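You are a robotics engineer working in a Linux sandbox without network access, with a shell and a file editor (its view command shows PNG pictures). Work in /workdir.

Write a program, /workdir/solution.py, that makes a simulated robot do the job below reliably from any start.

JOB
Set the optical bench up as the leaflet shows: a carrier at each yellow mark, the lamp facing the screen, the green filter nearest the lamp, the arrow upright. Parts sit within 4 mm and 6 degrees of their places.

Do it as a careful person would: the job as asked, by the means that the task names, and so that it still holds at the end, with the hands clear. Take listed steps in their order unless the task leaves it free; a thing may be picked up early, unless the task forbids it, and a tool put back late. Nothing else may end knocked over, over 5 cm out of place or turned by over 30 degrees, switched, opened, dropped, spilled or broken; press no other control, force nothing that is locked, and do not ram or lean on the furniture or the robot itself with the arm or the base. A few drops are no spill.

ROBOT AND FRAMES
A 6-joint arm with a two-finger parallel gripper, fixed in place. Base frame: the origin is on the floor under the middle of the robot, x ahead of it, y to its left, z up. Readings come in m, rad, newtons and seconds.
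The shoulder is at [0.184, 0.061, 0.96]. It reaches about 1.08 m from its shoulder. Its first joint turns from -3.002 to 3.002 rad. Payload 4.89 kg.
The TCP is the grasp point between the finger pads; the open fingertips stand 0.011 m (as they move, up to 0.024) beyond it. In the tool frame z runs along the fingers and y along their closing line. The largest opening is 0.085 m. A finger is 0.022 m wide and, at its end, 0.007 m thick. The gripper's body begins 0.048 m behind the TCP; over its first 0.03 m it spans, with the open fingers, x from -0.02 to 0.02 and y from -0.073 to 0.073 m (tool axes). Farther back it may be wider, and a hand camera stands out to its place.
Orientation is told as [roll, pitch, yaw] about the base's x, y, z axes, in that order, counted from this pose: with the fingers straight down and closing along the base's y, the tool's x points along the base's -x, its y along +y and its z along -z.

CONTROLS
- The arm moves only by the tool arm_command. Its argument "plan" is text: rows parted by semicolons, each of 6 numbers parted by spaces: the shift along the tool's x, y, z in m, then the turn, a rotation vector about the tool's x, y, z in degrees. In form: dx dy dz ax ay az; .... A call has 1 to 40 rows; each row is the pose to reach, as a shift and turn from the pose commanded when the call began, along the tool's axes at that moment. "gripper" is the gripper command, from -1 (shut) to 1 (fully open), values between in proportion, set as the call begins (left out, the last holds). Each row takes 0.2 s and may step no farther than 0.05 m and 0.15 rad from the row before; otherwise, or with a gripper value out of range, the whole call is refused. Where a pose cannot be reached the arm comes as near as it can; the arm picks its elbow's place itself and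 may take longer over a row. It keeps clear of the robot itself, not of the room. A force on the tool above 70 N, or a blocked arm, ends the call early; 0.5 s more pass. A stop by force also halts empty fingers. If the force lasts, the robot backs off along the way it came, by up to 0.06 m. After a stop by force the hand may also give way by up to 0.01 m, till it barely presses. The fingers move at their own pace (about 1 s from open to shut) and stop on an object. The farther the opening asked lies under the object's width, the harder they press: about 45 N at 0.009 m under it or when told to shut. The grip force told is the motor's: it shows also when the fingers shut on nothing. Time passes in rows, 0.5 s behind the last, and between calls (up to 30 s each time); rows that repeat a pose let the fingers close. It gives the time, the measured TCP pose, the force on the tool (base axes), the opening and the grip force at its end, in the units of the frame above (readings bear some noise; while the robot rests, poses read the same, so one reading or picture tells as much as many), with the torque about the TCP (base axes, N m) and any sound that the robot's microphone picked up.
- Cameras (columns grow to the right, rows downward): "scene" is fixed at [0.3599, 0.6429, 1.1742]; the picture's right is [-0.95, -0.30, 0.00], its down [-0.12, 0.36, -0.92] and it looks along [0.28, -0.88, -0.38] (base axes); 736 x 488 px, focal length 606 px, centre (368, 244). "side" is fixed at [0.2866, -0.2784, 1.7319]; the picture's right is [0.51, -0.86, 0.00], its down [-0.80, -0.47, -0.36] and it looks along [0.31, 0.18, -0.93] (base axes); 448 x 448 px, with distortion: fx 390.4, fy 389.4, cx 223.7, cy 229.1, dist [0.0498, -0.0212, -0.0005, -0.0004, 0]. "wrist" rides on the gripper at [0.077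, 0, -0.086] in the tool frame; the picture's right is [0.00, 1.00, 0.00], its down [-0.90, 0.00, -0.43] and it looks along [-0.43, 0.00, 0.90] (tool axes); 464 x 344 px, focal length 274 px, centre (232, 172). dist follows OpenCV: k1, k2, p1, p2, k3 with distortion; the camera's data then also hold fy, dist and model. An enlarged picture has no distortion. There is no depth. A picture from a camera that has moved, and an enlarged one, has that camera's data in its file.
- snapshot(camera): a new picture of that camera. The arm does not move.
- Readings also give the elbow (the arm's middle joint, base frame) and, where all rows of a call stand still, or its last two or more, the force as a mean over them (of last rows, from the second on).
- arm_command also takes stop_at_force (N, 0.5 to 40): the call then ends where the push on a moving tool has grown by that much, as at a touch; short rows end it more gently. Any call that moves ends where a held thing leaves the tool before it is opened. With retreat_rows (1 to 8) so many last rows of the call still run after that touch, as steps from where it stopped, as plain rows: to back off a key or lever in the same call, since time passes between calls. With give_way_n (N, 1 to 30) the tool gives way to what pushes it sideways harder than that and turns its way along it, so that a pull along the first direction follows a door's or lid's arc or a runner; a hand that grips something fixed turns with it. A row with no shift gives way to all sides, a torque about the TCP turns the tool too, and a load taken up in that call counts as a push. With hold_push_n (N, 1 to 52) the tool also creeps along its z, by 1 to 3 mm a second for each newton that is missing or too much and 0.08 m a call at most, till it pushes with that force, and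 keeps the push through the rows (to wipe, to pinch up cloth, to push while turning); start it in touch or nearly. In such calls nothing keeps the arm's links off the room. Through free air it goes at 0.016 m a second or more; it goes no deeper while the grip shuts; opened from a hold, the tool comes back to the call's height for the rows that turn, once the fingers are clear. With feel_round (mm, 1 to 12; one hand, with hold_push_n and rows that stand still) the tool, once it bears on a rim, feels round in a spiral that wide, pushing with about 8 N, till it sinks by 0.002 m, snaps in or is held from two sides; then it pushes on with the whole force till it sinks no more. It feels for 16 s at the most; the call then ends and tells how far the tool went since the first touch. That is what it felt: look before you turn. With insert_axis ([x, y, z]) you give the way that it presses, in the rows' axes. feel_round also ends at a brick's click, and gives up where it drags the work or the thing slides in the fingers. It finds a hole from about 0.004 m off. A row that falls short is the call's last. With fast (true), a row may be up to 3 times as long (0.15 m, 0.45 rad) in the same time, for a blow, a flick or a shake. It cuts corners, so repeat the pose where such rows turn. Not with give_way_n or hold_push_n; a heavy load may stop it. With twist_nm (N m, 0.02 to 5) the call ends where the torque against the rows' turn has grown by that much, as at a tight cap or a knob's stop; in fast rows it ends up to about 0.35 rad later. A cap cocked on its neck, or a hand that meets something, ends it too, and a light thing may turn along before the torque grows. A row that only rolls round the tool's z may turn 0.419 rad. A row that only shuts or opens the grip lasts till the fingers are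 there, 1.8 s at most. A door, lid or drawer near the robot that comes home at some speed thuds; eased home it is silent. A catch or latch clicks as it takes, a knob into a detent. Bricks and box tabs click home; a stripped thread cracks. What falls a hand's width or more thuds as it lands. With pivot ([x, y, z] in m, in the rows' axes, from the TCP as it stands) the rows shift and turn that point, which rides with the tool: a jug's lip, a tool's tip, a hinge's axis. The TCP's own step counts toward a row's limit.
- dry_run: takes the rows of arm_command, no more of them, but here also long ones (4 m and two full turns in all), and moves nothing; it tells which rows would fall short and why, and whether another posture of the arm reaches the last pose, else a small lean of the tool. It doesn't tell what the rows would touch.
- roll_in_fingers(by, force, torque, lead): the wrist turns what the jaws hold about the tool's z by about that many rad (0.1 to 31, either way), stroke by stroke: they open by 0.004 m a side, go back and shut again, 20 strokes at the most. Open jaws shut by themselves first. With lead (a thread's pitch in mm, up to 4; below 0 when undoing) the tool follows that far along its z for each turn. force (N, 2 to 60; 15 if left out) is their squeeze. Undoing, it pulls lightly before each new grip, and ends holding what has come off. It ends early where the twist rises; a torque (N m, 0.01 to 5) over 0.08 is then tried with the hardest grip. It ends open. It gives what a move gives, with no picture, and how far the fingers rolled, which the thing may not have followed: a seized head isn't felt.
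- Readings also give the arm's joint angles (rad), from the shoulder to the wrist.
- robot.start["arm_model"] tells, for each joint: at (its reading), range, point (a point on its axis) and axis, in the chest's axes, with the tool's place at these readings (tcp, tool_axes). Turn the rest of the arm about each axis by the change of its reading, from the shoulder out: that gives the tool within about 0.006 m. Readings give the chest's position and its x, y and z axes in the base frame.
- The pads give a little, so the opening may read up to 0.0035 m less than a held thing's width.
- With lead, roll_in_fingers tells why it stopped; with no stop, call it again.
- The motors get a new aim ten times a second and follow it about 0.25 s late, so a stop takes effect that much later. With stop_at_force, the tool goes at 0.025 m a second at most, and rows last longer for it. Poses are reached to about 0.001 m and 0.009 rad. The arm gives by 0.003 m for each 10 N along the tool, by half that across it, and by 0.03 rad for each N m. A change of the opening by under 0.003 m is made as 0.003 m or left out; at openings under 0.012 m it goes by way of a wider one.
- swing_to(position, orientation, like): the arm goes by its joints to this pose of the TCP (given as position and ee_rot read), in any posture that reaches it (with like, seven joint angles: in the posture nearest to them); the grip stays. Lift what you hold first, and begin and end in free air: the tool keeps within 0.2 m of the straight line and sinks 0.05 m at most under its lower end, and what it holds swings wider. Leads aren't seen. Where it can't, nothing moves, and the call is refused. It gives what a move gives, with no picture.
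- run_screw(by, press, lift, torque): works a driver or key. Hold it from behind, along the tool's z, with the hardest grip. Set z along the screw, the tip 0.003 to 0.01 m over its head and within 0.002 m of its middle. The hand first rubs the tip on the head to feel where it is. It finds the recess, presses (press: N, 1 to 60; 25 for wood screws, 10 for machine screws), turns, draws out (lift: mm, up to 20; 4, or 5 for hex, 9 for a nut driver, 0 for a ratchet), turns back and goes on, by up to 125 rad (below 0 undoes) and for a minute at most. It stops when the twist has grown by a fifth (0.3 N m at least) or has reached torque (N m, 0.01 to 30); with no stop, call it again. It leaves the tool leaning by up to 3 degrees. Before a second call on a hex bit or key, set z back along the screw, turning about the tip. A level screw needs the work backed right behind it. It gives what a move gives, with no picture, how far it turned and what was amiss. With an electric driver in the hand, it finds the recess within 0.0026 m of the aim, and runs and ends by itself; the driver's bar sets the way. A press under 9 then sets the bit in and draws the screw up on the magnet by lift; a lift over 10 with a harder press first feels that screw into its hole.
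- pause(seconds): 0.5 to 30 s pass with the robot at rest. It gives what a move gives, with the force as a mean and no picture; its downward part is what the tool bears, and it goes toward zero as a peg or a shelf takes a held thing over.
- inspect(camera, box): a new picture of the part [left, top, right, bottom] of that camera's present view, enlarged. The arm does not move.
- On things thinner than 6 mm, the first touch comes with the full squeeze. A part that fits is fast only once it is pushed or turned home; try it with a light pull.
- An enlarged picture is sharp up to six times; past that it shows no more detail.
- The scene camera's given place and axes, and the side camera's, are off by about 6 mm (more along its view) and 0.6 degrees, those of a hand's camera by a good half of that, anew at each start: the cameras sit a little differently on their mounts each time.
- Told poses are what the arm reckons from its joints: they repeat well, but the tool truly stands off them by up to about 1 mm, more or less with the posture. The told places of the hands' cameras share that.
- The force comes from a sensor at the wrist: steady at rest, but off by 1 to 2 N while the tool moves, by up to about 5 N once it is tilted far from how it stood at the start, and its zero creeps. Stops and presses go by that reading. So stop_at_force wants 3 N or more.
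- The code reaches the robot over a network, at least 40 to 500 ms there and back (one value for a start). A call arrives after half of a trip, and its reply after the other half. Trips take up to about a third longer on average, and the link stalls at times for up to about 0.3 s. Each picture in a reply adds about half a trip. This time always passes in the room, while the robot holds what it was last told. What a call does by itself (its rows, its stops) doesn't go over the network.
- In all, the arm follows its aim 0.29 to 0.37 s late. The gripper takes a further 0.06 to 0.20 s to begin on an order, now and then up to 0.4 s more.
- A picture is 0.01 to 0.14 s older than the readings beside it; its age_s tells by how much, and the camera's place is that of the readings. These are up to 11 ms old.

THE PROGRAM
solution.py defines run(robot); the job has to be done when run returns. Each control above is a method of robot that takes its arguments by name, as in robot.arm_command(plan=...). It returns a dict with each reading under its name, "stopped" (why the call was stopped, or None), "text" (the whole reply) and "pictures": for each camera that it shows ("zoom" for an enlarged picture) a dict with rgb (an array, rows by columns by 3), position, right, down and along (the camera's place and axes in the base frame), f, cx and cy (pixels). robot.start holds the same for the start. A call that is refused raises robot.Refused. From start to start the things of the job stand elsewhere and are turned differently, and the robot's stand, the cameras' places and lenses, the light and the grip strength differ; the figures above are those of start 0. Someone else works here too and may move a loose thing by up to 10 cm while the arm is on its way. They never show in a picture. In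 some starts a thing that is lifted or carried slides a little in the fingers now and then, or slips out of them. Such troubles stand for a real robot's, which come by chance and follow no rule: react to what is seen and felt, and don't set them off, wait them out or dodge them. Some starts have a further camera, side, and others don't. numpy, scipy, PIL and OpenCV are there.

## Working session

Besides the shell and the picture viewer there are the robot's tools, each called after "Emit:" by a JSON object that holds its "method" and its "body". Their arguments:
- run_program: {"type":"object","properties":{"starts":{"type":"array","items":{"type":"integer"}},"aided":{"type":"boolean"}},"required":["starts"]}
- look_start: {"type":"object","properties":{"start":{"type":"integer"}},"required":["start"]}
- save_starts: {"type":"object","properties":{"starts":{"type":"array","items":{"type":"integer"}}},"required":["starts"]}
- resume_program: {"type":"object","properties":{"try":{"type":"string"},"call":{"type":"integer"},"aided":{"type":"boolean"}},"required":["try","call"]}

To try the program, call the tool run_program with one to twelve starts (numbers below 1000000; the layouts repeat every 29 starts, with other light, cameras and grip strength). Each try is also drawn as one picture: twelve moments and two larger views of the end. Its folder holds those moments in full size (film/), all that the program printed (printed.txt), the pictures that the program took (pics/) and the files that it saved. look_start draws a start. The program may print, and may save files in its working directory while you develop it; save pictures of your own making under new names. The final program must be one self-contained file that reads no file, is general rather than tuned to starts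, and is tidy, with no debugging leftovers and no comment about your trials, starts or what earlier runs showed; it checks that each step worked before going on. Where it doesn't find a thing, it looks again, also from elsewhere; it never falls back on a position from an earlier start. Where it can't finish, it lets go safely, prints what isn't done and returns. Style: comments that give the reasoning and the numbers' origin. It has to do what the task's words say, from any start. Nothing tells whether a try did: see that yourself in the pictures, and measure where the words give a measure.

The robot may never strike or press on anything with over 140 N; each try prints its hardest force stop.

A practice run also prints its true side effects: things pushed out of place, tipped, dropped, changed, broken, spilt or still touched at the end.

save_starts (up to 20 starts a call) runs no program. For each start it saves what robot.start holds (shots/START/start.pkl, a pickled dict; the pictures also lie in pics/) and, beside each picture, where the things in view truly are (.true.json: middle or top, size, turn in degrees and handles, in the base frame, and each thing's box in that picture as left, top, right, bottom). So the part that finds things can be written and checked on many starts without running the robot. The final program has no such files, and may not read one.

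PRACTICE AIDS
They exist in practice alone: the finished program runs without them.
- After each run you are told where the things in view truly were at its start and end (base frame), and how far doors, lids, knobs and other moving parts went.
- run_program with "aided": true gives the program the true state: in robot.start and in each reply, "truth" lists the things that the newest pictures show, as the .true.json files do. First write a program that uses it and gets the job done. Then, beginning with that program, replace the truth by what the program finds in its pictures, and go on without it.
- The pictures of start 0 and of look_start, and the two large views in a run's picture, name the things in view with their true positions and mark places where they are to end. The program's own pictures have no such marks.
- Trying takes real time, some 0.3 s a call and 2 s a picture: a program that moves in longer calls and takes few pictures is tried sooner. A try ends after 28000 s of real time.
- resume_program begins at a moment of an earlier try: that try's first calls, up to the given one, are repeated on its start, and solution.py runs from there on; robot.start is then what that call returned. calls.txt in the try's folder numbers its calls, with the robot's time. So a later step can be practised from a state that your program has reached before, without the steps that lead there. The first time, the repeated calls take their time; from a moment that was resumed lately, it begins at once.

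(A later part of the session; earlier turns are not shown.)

```bash
cd /workdir && wc -l src/*.py && cat mk.sh && cat src/a_base.py src/b_shape.py src/c_hand.py src/d_kin.py
```

```text
    76 src/a_base.py
   171 src/b_shape.py
    49 src/c_hand.py
    67 src/d_kin.py
   220 src/e_vision.py
   217 src/f_parts.py
   162 src/g_search.py
   299 src/h_scene.py
   302 src/i_plan.py
    88 src/j_arm.py
   380 src/k_job.py
    45 src/x_explore.py
   114 src/z_debug.py
  2190 total
#!/bin/bash
# mk.sh [final|drops]
cd /workdir
if [ "$1" = final ]; then cat src/[a-w]_*.py > solution.py; else cat src/[a-w]_*.py src/z_debug.py > solution.py; fi
if [ "$1" = drops ]; then sed -i "s/^DROPS = \[\]/DROPS = $(cat drops.txt)/" solution.py; fi
if [ "$1" = resume ]; then sed -i "s/^RESUME = False/RESUME = True/" solution.py; fi
python3 -m py_compile solution.py && wc -l solution.py
import collections
import contextlib
import functools
import itertools

import cv2
import numpy as np
from scipy import ndimage
from scipy.spatial import ConvexHull, KDTree
from scipy.spatial.transform import Rotation

MM = 0.001
X, Y, Z = np.eye(3)
# The tool's axes at ee_rot = 0: fingers straight down, closing along the base's y.
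DOWN = np.diag([-1.0, 1.0, -1.0])


# ---------------------------------------------------------------- poses (4 x 4 matrices)

def pose(R=None, p=(0, 0, 0)):
    T = np.eye(4)
    if R is not None:
        T[:3, :3] = R
    T[:3, 3] = p
    return T


def inv(T):
    return pose(T[:3, :3].T, -T[:3, :3].T @ T[:3, 3])


def apply(T, points):
    return points @ T[:3, :3].T + T[:3, 3]


def shifted(T, by):
    """T moved by a vector given in the base frame."""
    return pose(T[:3, :3], T[:3, 3] + by)


def turn(axis, degrees):
    return Rotation.from_rotvec(np.radians(degrees) * np.asarray(axis, float)).as_matrix()


def rotvec(R):
    return Rotation.from_matrix(R).as_rotvec()


def angle(A, B):
    """Degrees between the orientations of two poses."""
    return np.degrees(np.arccos(np.clip((np.sum(A[:3, :3] * B[:3, :3]) - 1) / 2, -1, 1)))


def distance(A, B):
    return np.linalg.norm(A[:3, 3] - B[:3, 3])


def unit(v):
    return v / np.maximum(np.linalg.norm(v, axis=-1, keepdims=True), 1e-12)


def twist(v):
    """The pose of a six-vector: shift, then rotation vector."""
    return pose(Rotation.from_rotvec(v[3:]).as_matrix(), v[:3])


def untwist(T):
    return np.r_[T[:3, 3], rotvec(T[:3, :3])]


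def line(A, B, step, step_degrees=7.0):
    """Evenly spaced poses on the straight way from A (left out) to B."""
    n = int(max(1, np.ceil(distance(A, B) / step - 1e-6), np.ceil(angle(A, B) / step_degrees)))
    whole = untwist(inv(A) @ B)
    return [A @ twist(whole * i / n) for i in range(1, n + 1)]


# ---------------------------------------------------------------- solid shapes

class Piece:
    """A convex solid of one colour, given by its corners in mm."""

    def __init__(self, corners, colour=None):
        self.corners = np.asarray(corners, float) * MM
        self.colour = colour
        self.middle = (self.corners.min(0) + self.corners.max(0)) / 2
        self.radius = np.linalg.norm(self.corners - self.middle, axis=1).max()
        self.hull = ConvexHull(self.corners)
        planes = self.hull.equations
        self.planes = planes[np.unique(planes.round(5) + 0.0, axis=0, return_index=True)[1]]

    def gap(self, points):
        """Distance of points outside the solid (a lower bound); below zero inside."""
        return (points @ self.planes[:, :3].T + self.planes[:, 3]).max(-1)

    def blocks(self, points, eye):
        """Which of the sight lines from the points to the eye pass through the solid."""
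        start = points @ self.planes[:, :3].T + self.planes[:, 3]
        end = self.planes[:, :3] @ eye + self.planes[:, 3]
        with np.errstate(divide="ignore", invalid="ignore"):
            cross = start / (start - end)
        enter = np.where(start > 0, np.where(end > 0, np.inf, cross), 0).max(1)
        leave = np.where((start <= 0) & (end > 0), cross, 1).min(1)
        return enter < leave

    def edges(self):
        """Each edge as its two ends and the normals of its two faces."""
        for i, triangle in enumerate(self.hull.simplices):
            for k, j in enumerate(self.hull.neighbors[i]):
                n1, n2 = self.hull.equations[i, :3], self.hull.equations[j, :3]
                if j > i and n1 @ n2 < 0.9999:
                    a, b = self.corners[np.delete(triangle, k)]
                    yield a, b, n1, n2

    def skin(self, step):
        """Points spread evenly over the faces, with their normals."""
        corners = self.corners[self.hull.simplices]
        sides = corners[:, 1:] - corners[:, :1]
        area = np.linalg.norm(np.cross(sides[:, 0], sides[:, 1]), axis=1) / 2
        k = np.arange(int(area.sum() / step**2) + 1) + 0.5
        face = np.searchsorted(np.cumsum(area), k / len(k) * area.sum())
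        uv = np.outer(k, [0.7549, 0.5698]) % 1      # a low-discrepancy sequence
        uv = np.where(uv.sum(1, keepdims=True) > 1, 1 - uv, uv)
        points = corners[face, 0] + np.einsum("nk,nkd->nd", uv, sides[face])
        return points, self.hull.equations[face, :3]


def block(x, y, z, colour=None):
    """A box; each extent is (from, to), or one number for a half width."""
    spans = [(-s, s) if np.isscalar(s) else s for s in (x, y, z)]
    return Piece(list(itertools.product(*spans)), colour)


def circle(radius, y, height, n=36):
    """Corners of a polygon round an axis along y, sized to straddle the true circle."""
    a = np.arange(n) * 2 * np.pi / n
    r = radius * 2 / (1 + np.cos(np.pi / n))
    return np.column_stack([r * np.cos(a), np.full(n, y), height + r * np.sin(a)])


def drum(profile, height, colour=None):
    """A round solid along y from its (radius, y) profile."""
    return Piece(np.vstack([circle(r, y, height) for r, y in profile]), colour)


def outline(points, normal, closed=True):
    """Lines that are drawn or cut on a face: corners in mm, and the face's normal."""
    points = np.asarray(points, float) * MM
    ends = np.roll(points, -1, 0)
    return [(a, b, normal) for a, b in zip(points, ends)][:None if closed else -1]


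class Shape:
    """Convex pieces and drawn lines, sampled once for the camera and for collision tests.
    `paint` may change the pieces' colours point by point."""

    def __init__(self, pieces, lines=(), paint=None, step=1.5 * MM):
        self.pieces = pieces
        self.corners = np.vstack([p.corners for p in pieces])
        self.planes = np.vstack([p.planes for p in pieces])
        self.splits = np.cumsum([len(p.planes) for p in pieces])[:-1]
        self.low, self.high = self.corners.min(0), self.corners.max(0)
        self.middle = (self.low + self.high) / 2
        self.radius = np.linalg.norm(self.corners - self.middle, axis=1).max()
        edges = [e for p in pieces for e in p.edges()] + [(a, b, n, n) for a, b, n in lines]
        rows = []
        for a, b, n1, n2 in edges:
            n = int(np.ceil(np.linalg.norm(b - a) / step))
            rows += [(a + (b - a) * (i + 0.5) / n, unit(b - a), n1, n2) for i in range(n)]
        points, along, n1, n2 = np.array(rows).transpose(1, 0, 2)
        bend = np.sum(n1 * n2, 1)
        drawn = bend > 0.99999
        # Where pieces join, an edge is real only if the solid round it is not flat or whole.
        side = unit(n1 + n2)
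        ring = [points + 0.2 * MM * (np.cos(a) * side + np.sin(a) * np.cross(along, side))
                for a in (np.arange(16) + 0.5) * np.pi / 8]
        filled = sum(self.gap(r) < 0 for r in ring)
        alone = sum((np.sum((r - points) * n1, 1) < 0) & (np.sum((r - points) * n2, 1) < 0)
                    for r in ring)
        keep = drawn | (filled == alone) | ((filled != 8) & (filled != 16))
        self.points, self.along, self.n1, self.n2 = points[keep], along[keep], n1[keep], n2[keep]
        # The facets of a round face show only where they form its outline.
        self.round, self.drawn = (~drawn & (bend > 0.95))[keep], drawn[keep]

        skins = [p.skin(2 * step) for p in pieces]
        points, normals = (np.vstack(s) for s in zip(*skins))
        colours = np.concatenate([[p.colour or ""] * len(s[0]) for p, s in zip(pieces, skins)])
        if paint:
            colours = paint(points / MM, colours)
        keep = self.gap(points + 0.2 * MM * normals) > 0
        self.skin, self.normals, self.colours = points[keep], normals[keep], colours[keep]
        points = np.vstack([self.corners, self.points])
        self.probes = points[np.unique(np.round(points / (2.5 * MM)), axis=0, return_index=True)[1]]

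    def gap(self, points):
        heights = self.planes[:, :3] @ points.T + self.planes[:, 3:]
        return np.min([part.max(0) for part in np.split(heights, self.splits)], axis=0)

    def outward(self, k, to_eye):
        """For edge points on the outline, the way out of the shape as the eye sees it."""
        across = np.cross(self.along[k], to_eye)
        return unit(across * np.sum(across * (self.n1[k] + self.n2[k]), 1, keepdims=True))

    def showing(self, eye):
        """Which edge points show from an eye in the shape's frame, and how sure each is to
        stand out: 1 against the background, 0.5 if drawn, 0.2 between faces of the shape."""
        own = [(self.pieces, np.eye(4))]
        to_eye = unit(eye - self.points)
        front1, front2 = np.sum(to_eye * self.n1, 1) > 0, np.sum(to_eye * self.n2, 1) > 0
        end_on = np.abs(np.sum(to_eye * self.along, 1)) > 0.97
        k = np.flatnonzero(((front1 != front2) | (front1 & ~self.round)) & ~end_on)
        # Starting 0.4 mm along the sight line keeps a face from hiding its own points.
        k = k[~hidden(self.points[k] + 0.4 * MM * to_eye[k], eye, own)]
        sure = np.where(self.drawn[k], 0.5, 0.2)
        rim = (front1 != front2)[k]
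        beside = self.points[k[rim]] + 0.7 * MM * self.outward(k[rim], to_eye[k[rim]])
        sure[rim] = np.where(hidden(eye + 3 * (beside - eye), eye, own), 0.2, 1)
        return k, sure


def hidden(points, eye, solids):
    """Which points the eye cannot see for the solids, a list of (pieces, pose)."""
    out = np.zeros(len(points), bool)
    for pieces, T in solids:
        local, origin = apply(inv(T), points), apply(inv(T), eye)
        rays = unit(local - origin)
        for piece in pieces:
            to = piece.middle - origin
            near = np.flatnonzero(to @ to - (rays @ to)**2 < piece.radius**2)
            if len(near):
                out[near] |= piece.blocks(local[near], origin)
    return out



FAR = 0.025     # gaps wider than this are not worked out


def separation(a, A, b, B):
    """The gap between two shapes at their poses: a's edges against b, b's corners against a."""
    relative, least = inv(B) @ A, FAR
    if np.linalg.norm(apply(relative, a.middle) - b.middle) < a.radius + b.radius + FAR:
        for shape, points in (b, apply(relative, a.probes)), (a, apply(inv(relative), b.corners)):
            points = points[((points > shape.low - FAR) & (points < shape.high + FAR)).all(1)]
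            if len(points):
                least = min(least, shape.gap(points).min())
    return least

# ---------------------------------------------------------------- the hand

# The hand camera in the tool frame, as built; its true seat is measured at each start.
CAMERA = pose(np.column_stack([Y, unit(np.array([-0.9031, 0, -0.4294])),
                               unit(np.array([-0.4294, 0, 0.9031]))]), (0.0768, 0, -0.086))
FULL_OPENING = 0.085


def fingertip(opening):
    """How far the fingertips stand beyond the TCP. The fingers swing on links 57.5 mm long,
    which gives the stated 11 mm when open and 24 mm when shut."""
    return np.sqrt(0.0575**2 - (0.037 - (FULL_OPENING - opening) / 2)**2) - 0.033


@functools.lru_cache(maxsize=None)
def finger_pieces(opening):
    """Pads, finger bones and links at an opening, in the tool frame."""
    y, z = opening / 2 / MM, fingertip(opening) / MM

    def slab(half_width, section, side):
        return Piece([(x, side * a, b) for x in (-half_width, half_width) for a, b in section])

    knuckle = 55.5 + 6.6 * opening / FULL_OPENING, -64 - 24 * opening / FULL_OPENING
    pieces = []
    for side in (1, -1):
        pieces += [
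            slab(11, [(y, z), (y + 7, z), (y + 7, z - 38), (y, z - 38)], side),
            slab(9, [(y + 7, z - 1), (y + 11, z - 3), (y + 14, z - 38), (y + 7, z - 38)], side),
            slab(14, [(y + 1, z - 38), (y + 14, z - 36), (y + 31, z - 47), (y + 30, z - 57),
                      (y + 1, z - 50)], side),
            slab(20, [(y + 1, z - 42), (y + 11, z - 39), (y + 15, z - 48), (20, -82), (6, -76)],
                 side),
            slab(12, [(y + 19, z - 51), (y + 31, z - 47), (knuckle[0] + 11, knuckle[1]),
                      (knuckle[0] - 6, knuckle[1] - 6)], side)]
    return pieces



@functools.lru_cache(maxsize=None)
def hand_shape(opening_mm):
    """The whole hand: fingers, palm, body, wrist, the camera on its stalk, and a cable box."""
    def column(radius, low, high):
        return Piece([(x, y, z) for x, _, y in circle(radius, 0, 0, 12) for z in (low, high)])

    body = [block(20, 40, (-78, -48)), column(42, -150, -72), column(48, -300, -135),
            block((66, 104), 17, (-120, -79)), block((35, 70), 8, (-140, -105)),
            block((-60, -35), 24, (-122, -76))]
    return Shape(finger_pieces(opening_mm * MM) + body, step=4 * MM)

# ---------------------------------------------------------------- the arm's kinematics

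class Kinematics:
    """Closed-form model of the arm (three parallel joints and an offset wrist), with its
    lengths taken from arm_model. Only the posture of the start is used: elbow up."""

    def __init__(self, start):
        model = start["arm_model"]
        real = [i for i, axis in enumerate(model["axis"]) if any(axis)]
        point = np.array(model["point"])[real] + start["chest position"]
        across = np.array(model["axis"][real[1]])
        self.real = real
        self.limits = np.array(model["range"])[real]
        self.base = point[0]
        self.offsets = (point[1:5] - point[0]) @ across
        flat = point - np.outer((point - point[0]) @ across, across)
        self.upper = np.linalg.norm(flat[2] - flat[1])
        self.fore = np.linalg.norm(flat[3] - flat[2])
        self.link = abs((point[5] - point[4]) @ model["axis"][real[4]])
        tcp = np.array(model["tcp"]) + start["chest position"]
        self.hand = (tcp - point[4]) @ model["axis"][real[5]]

    def _plane(self, q1):
        return np.array([np.cos(q1), np.sin(q1), 0]), np.array([-np.sin(q1), np.cos(q1), 0])

    def forward(self, q):
        """The tool's pose, and the elbow and the three corners of the wrist."""
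        out, across = self._plane(q[0])
        pitch = q[1] + q[2] - q[3]
        elbow = self.base + self.upper * (np.sin(q[1]) * out + np.cos(q[1]) * Z)
        first = elbow + self.fore * (np.sin(q[1] + q[2]) * out + np.cos(q[1] + q[2]) * Z)
        second = first + self.offsets[3] * across
        link = np.cos(pitch) * out - np.sin(pitch) * Z
        third = second + self.link * link
        z = (-np.cos(pitch) * Z - np.sin(pitch) * out) * np.sin(q[4]) + across * np.cos(q[4])
        x = -link * np.cos(q[5]) - np.cross(z, link) * np.sin(q[5])
        tool = pose(np.column_stack([x, np.cross(z, x), z]), third + self.hand * z)
        return tool, np.array([elbow, first, second, third])

    def inverse(self, T, spare=1.0):
        """Joint angles for a tool pose, or None. It keeps `spare` times 8 mm from full stretch
        and 0.06 rad from the joints' ends, and some 20 degrees from the wrist's singular line."""
        x, z = T[:3, 0], T[:3, 2]
        wrist = T[:3, 3] - self.hand * z - self.base
        radius = np.hypot(wrist[0], wrist[1])
        if radius < 2 * self.offsets[3]:
            return None
        q1 = np.arctan2(wrist[1], wrist[0]) - np.arcsin(self.offsets[3] / radius)
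        out, across = self._plane(q1)
        if abs(z @ across) > np.cos(np.radians(15 + 5 * spare)):
            return None
        pitch = np.arctan2(-z @ out, -z[2])
        a = wrist @ out - self.link * np.cos(pitch)
        b = wrist[2] + self.link * np.sin(pitch)
        span = np.hypot(a, b)
        if not 0.25 < span < self.upper + self.fore - 0.008 * spare:
            return None
        q3 = np.arccos((span**2 - self.upper**2 - self.fore**2) / (2 * self.upper * self.fore))
        q2 = np.arctan2(a, b) - np.arctan2(self.fore * np.sin(q3),
                                           self.upper + self.fore * np.cos(q3))
        link = np.cos(pitch) * out - np.sin(pitch) * Z
        q6 = np.arctan2(-x @ np.cross(z, link), -x @ link)
        q = np.array([q1, q2, q3, q2 + q3 - pitch, np.arccos(z @ across), q6])
        inside = (q > self.limits[:, 0] + 0.06 * spare) & (q < self.limits[:, 1] - 0.06 * spare)
        return q if inside.all() else None
```

```bash
cd /workdir && cat src/i_plan.py
```

```text
# ---------------------------------------------------------------- planning grips and ways

class Grip:
    """A way to hold a part: the tool's pose in the part's frame, and the width between the
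    pads. `rank` is 0 for the surest pinch, deep between the pads."""

    def __init__(self, tool, point, width, rank):
        self.tool, self.point, self.width, self.rank = tool, point, width, rank

    def opened(self, room):
        """The opening that leaves this much room on each side. The jaws reach openings under
        12 mm only by way of wider ones."""
        return float(np.clip(self.width + 2 * room, 0.013, FULL_OPENING))


def grazing(thing, R, point, width):
    """Tool poses with the axes R for a part that lies flat, so low that a pad can only get
    at it with one corner. That corner goes just over the table, under the pinch's point."""
    for up in thing.rests[:, 2]:
        height = point @ up - (thing.shape.corners @ up).min()
        level, slope, down = up @ R
        if abs(slope) < 0.05 and down < -0.45 and height < 0.011 * abs(level) + 0.006:
            corner = R @ [-0.011 * np.sign(level), 0, fingertip(width)]
            middle = R[:, 2] * fingertip(width)
            # The more upright the hand, the more of the pad's end reaches the part.
            aim = middle + (corner - middle) * min(1, 2 * abs(level))
            yield pose(R, point - aim - up * ((corner - aim) @ up + 0.9 * height))


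@functools.lru_cache(maxsize=None)
def grips(thing):
    """All of a part's pinches, from every side and at several depths, where the nearly closed
    hand is clear of the rest of the part."""
    found = []
    for rank, axis, point, width in thing.pinches:
        hand = hand_shape(round(width / MM) + 4)
        square_on = unit(np.cross(axis, X if abs(axis @ X) < 0.5 else Y))
        for degrees, sign in itertools.product(np.arange(0, 360, 7.5), (1, -1)):
            z = turn(axis, degrees) @ square_on
            R = np.column_stack([np.cross(sign * axis, z), sign * axis, z])
            tools = [(pose(R, point + z * (bite * MM - fingertip(width))), 0.6 * depth)
                     for depth, bite in enumerate((14, 10, 7, 4))]
            tools += [(tool, 2.4) for tool in grazing(thing, R, point, width)]
            found += [Grip(tool, point, width, rank + extra) for tool, extra in tools
                      if separation(hand, tool, thing.shape, np.eye(4)) > 1.2 * MM]
    return found


def distrust(thing, grip):
    """Make a grip that has failed, and those much like it, a little less liked."""
    for other in grips(thing):
        if other.width == grip.width and angle(other.tool, grip.tool) < 20:
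            other.rank += 1


def lean(tool):
    """Degrees between the fingers and straight down."""
    return np.degrees(np.arccos(np.clip(-tool[2, 2], -1, 1)))


def backed(tool, by):
    return shifted(tool, -by * tool[:3, 2])


RUN_UP = 0.05       # the straight part of the way to and from a grip: longer than any post
MOST_LEAN = 62      # degrees; beyond that the wrist comes as low as the fingertips
SLACK = 0.3         # the share of its spare reach that the arm keeps on ways between chosen poses


class Planner:
    """Chooses grips, looks and ways that the arm reaches and that keep clear of the scene."""

    def __init__(self, model, scene):
        self.model, self.scene = model, scene

    def clearance(self, tool, opening, but=None, load=None, low=True):
        """The least gap between the arm and the table or the things `but` one; below zero
        where the arm cannot go. `load` is a part with its pose in the tool frame. The table's
        height is known well, so it counts as 2 mm lower. But unless the arm has to be `low`,
        it counts as far higher, for things that have been put on it unseen."""
        q = self.model.inverse(tool, SLACK)
        if q is None:
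            return -1
        but = load[0] if load else but
        movers = [(hand_shape(round(opening / MM)), tool)]
        movers += [(load[0].shape, tool @ load[1])] if load else []
        wrist = self.model.forward(q)[1][1:]        # three housings of 60 mm radius
        least = min([apply(T, shape.corners)[:, 2].min() for shape, T in movers]
                    + [wrist[:, 2].min() - 0.06]) - self.scene.height
        least = least + 0.002 if low else 0.4 * least
        for other in self.scene.others(but):
            if least > 0:
                least = min(least, other.shape.gap(apply(inv(other.pose), wrist)).min() - 0.06,
                            *(separation(*mover, other.shape, other.pose) for mover in movers))
        return min(least, FAR)

    def comfort(self, thing, T, grip, room):
        """The least gap that the hand keeps at the part in pose T: coming or leaving along
        the fingers, `room` open on each side, and closed on it while it is raised."""
        tool, wide, least = T @ grip.tool, grip.opened(room), FAR
        stages = [(tool, grip.width), (tool, wide)]
        stages += [(backed(tool, by), wide) for by in (0.012, 0.027, RUN_UP)]
        stages += [(shifted(tool, by * Z), grip.width) for by in (0.02, RUN_UP)]
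        for at, opening in stages:
            least = min(least, self.clearance(at, opening, but=thing))
            if least < 1.5 * MM or self.model.inverse(at) is None:
                return -1
        hand = hand_shape(round(wide / MM))
        own = min(separation(hand, backed(grip.tool, by), thing.shape, np.eye(4))
                  for by in (0, 0.012, 0.027))
        return least if own > 1.5 * MM else -1

    def way_out(self, thing, T):
        """The direction in which a part is lifted: up its own axis out of a seat, else as
        nearly straight up as what hangs over it allows."""
        if abs(T[2, 2]) > 0.99:
            return T[:3, 2] * np.sign(T[2, 2])

        def room(way):
            return min(separation(thing.shape, shifted(T, by * way), t.shape, t.pose)
                       for t in self.scene.others(thing)
                       for by in (0.005, 0.01, 0.02, 0.03, 0.05, 0.075))

        ways = [Z] + [turn(Z, a) @ turn(X, b) @ Z for b in (25, 50) for a in range(0, 360, 45)]
        return max(ways, key=lambda way: min(room(way), 5 * MM) + MM * way[2])

    def handover(self, thing, start, goals, most_lean, known):
        """The cheapest grip that takes a part from its pose to one of the goals, as (cost,
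        grip, room at the start, goal, room at the goal), or None. The lower a goal, the better.
        `known` keeps the checks."""
        def fit(T, grip):
            """The cost of tight quarters at one end, and the room to open the jaws by."""
            key = T.tobytes(), id(grip)
            if key not in known:
                known[key] = np.inf, None
                for room, cost in (8 * MM, 0), (4 * MM, 0.5):
                    gap = self.comfort(thing, T, grip, room)
                    cost += 2 * max(0, 1 - gap / (5 * MM)) if gap > 0 else np.inf
                    known[key] = min(known[key], (cost, room), key=lambda option: option[0])
                    if cost < 0.5:
                        break
            return known[key]

        options = []
        every = grips(thing)
        tools = np.array([g.tool[:3, :3] for g in every])
        lowest = min([goal[2, 3] for goal in goals], default=0)
        for goal in goals:
            costs = np.array([g.rank for g in every]) + 200 * (goal[2, 3] - lowest)
            for T in start, goal:
                _, slope, down = (T[2, :3] @ tools).T
                leans = np.degrees(np.arccos(np.clip(-down, -1, 1)))
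                costs += np.where(leans < most_lean, (leans / 33)**2 + 8 * slope**2, np.inf)
            options += [(costs[k], every[k], goal) for k in np.flatnonzero(costs < 16)]
        best = None
        for cost, grip, goal in sorted(options, key=lambda option: option[0]):
            if best and cost >= best[0]:
                break
            if any(self.model.inverse(T @ grip.tool) is None for T in (start, goal)):
                continue
            cost += self.awkwardness(thing, grip, start, goal)
            rooms = []
            for T in start, goal:
                if cost < (best[0] if best else np.inf):
                    extra, room = fit(T, grip)
                    cost, rooms = cost + extra, rooms + [room]
            if cost < (best[0] if best else np.inf):
                best = cost, grip, rooms[0], goal, rooms[1]
        return best

    def awkwardness(self, thing, grip, start, goal):
        """Extra cost for a long turn of the wrist, and for a round part whose post the camera
        would not see: nothing else shows how such a part is turned in the jaws."""
        spin = sum(abs(self.model.inverse(T @ grip.tool)[5]) for T in (start, goal))
        eye = (grip.tool @ CAMERA)[:3, 3]
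        blind = thing.shape.round.any() and hidden(
            np.array([[0, 0, 0.008]]) + 0.008 * unit(eye), eye, [(thing.shape.pieces, np.eye(4))])[0]
        return 0.03 * spin + 4 * blind

    def free_spots(self, thing):
        """Places on the bare table for laying a part down: roomy, and at an easy reach."""
        spots = self.scene.bare
        room = np.min([t.shape.gap(apply(inv(t.pose), spots + 0.015 * Z))
                       for t in self.scene.others(thing)], axis=0)
        room = np.minimum(room, -self.scene.off_table(spots))
        reach = np.linalg.norm((spots - self.model.base)[:, :2], axis=1)
        merit = np.where(room > 0.055, np.minimum(room, 0.11) - 0.15 * np.abs(reach - 0.62) + 1, -1)
        return spots[distinct(np.tile(np.eye(3), (len(spots), 1, 1)), spots, merit, 2, 0.12, 1)]

    def lying(self, thing):
        """Poses in which a part could be laid down: on its broadest sides, turned any way."""
        shape = thing.shape
        heights = -(thing.rests[:, 2] @ (shape.corners - shape.middle).T).min(1)
        return [pose(turn(Z, yaw) @ R, spot + height * Z - turn(Z, yaw) @ R @ shape.middle)
                for spot in self.free_spots(thing) for R, height in zip(thing.rests, heights)
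                if height < 1.45 * heights.min() for yaw in range(0, 360, 30)]

    def freed(self, thing):
        """Poses on the bare table in which a part is tilted just as it is now."""
        shape, R = thing.shape, thing.pose[:3, :3]
        height = -((shape.corners - shape.middle) @ R[2]).min()
        return [pose(turn(Z, yaw) @ R, spot + height * Z - turn(Z, yaw) @ R @ shape.middle)
                for spot in self.free_spots(thing) for yaw in range(0, 360, 45)]

    def next_move(self, thing, goals):
        """The next handover towards the goals: straight there if the hand need not lean far
        for that, else to a place on the table from which as few more as possible lead there,
        else just out into the open, where the part comes to rest as it will."""
        known = {}
        best = self.handover(thing, thing.pose, goals, MOST_LEAN, known)
        if best and best[0] < 8:
            return best
        least, left = best[0] - 2 if best else np.inf, self.lying(thing)
        for _ in range(3):
            # A part never lies quite as planned, so later handovers keep some lean in hand.
            onward = [(self.handover(thing, T, goals, MOST_LEAN - 3, known), T) for T in left]
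            left = [T for second, T in onward if not second]
            onward = sorted(((second[0], T) for second, T in onward if second), key=lambda o: o[0])
            for then, T in onward:
                first = then < least and self.handover(thing, thing.pose, [T], MOST_LEAN, known)
                if first and max(first[0], then) + 0.2 * first[0] < least:
                    best, least = first, max(first[0], then) + 0.2 * first[0]
            if best:
                return best
            goals = [T for _, T in onward]
        return self.handover(thing, thing.pose, self.freed(thing), MOST_LEAN, known)

    def raised(self, tool, height):
        """A tool pose moved up to a height, and drawn in as far as the arm's reach needs."""
        tool = shifted(tool, max(0, height - tool[2, 3]) * Z)
        inward = unit((self.model.base - tool[:3, 3]) * [1, 1, 0])
        for _ in range(30):
            if self.model.inverse(tool, 1.5 * SLACK) is not None:
                return tool
            tool = shifted(tool, 0.01 * inward)
        return None

    def arc(self, A, B):
        """Poses on the way from A to B on which all joints turn evenly, 35 mm apart at most."""
        qa, qb = self.model.inverse(A, SLACK), self.model.inverse(B, SLACK)
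        path = [A]
        for share in np.linspace(0, 1, int(np.abs(qb - qa).sum() / 0.02) + 2):
            T = self.model.forward(qa + (qb - qa) * share)[0]
            if distance(T, path[-1]) > 0.022 or angle(T, path[-1]) > 6:
                path.append(T)
        return path[1:] + line(path[-1], B, 0.035)

    def route(self, start, goal, opening, load=None):
        """The lowest way between two poses in free air that keeps 20 mm from everything, except
        near its ends; failing that, one that goes up and down 4 mm from things. Or None."""
        gap = functools.partial(self.clearance, opening=opening, load=load, low=False)
        ends = [(T, max(gap(T), 0)) for T in (start, goal)]

        def clear(T, margin):
            need = min([margin] + [room - MM + 0.25 * distance(T, end) for end, room in ends])
            return need <= 0 or gap(T) >= need

        low, high = sorted([start[2, 3], goal[2, 3]])
        heights = [low, *(high + np.arange(0, 0.25, 0.025))]
        for margin, height in itertools.product((0.02, 0.004), heights):
            A, B = self.raised(start, height), self.raised(goal, height)
            if A is None or B is None:
                continue
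            # The arm lags its aim and would cut the corners: a repeated pose lets it catch up.
            up = line(start, A, 0.035) + [A] if distance(start, A) > MM else []
            down = [B] + line(B, goal, 0.025) if distance(B, goal) > MM else []
            across = self.arc(A, B)
            if all(clear(T, margin) for T in up + down) and all(clear(T, 0.02) for T in across):
                return up + across + down
        return None

    def looks(self, point, points, n, solids, start, distance_to, spin):
        """n tool poses that show the points round `point` from sides as different as the
        arm's reach and the solids in the way allow, in an order that keeps the way short.
        The wrist is turned by `spin` degrees from its easiest pose."""
        outward = np.degrees(np.arctan2(*(point - self.model.base)[1::-1]))
        upright = turn(Z, outward + spin) @ DOWN
        sight = unit(CAMERA[:3, :3] @ [0, -0.22, 1])     # through the picture above the fingers
        options = []
        for tilt, around in [(0, 0), *itertools.product((22, 42, 58), range(0, 360, 45))]:
            way = turn(Z, outward + around) @ turn(Y, tilt) @ -Z
            R = Rotation.align_vectors([way], [upright @ sight])[0].as_matrix() @ upright
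            for farther in 0, 0.06, 0.12:
                eye = point - (distance_to + farther) * way
                tool = pose(R, eye - R @ CAMERA[:3, 3])
                if (lean(tool) < MOST_LEAN and self.model.inverse(tool, 2) is not None
                        and self.clearance(tool, FULL_OPENING, low=False) > 0.02):
                    shown = 1 - hidden(points, eye, solids).mean()
                    options.append((tool, way, shown**2 * (1 - 4 * farther - 0.2 * (tilt > 45))))
                    break
        chosen = []
        while options and len(chosen) < n:
            def merit(option):
                apart = min([np.arccos(min(1, option[1] @ c[1])) for c in chosen]
                            or [1 - abs(option[1][2] + 0.75)])
                return min(apart, 1.1) * option[2] - 0.0003 * lean(option[0])

            chosen.append(options.pop(int(np.argmax([merit(o) for o in options]))))
        return min(itertools.permutations([c[0] for c in chosen]), key=lambda order: sum(
            distance(a, b) for a, b in zip((start, *order), order)))
```

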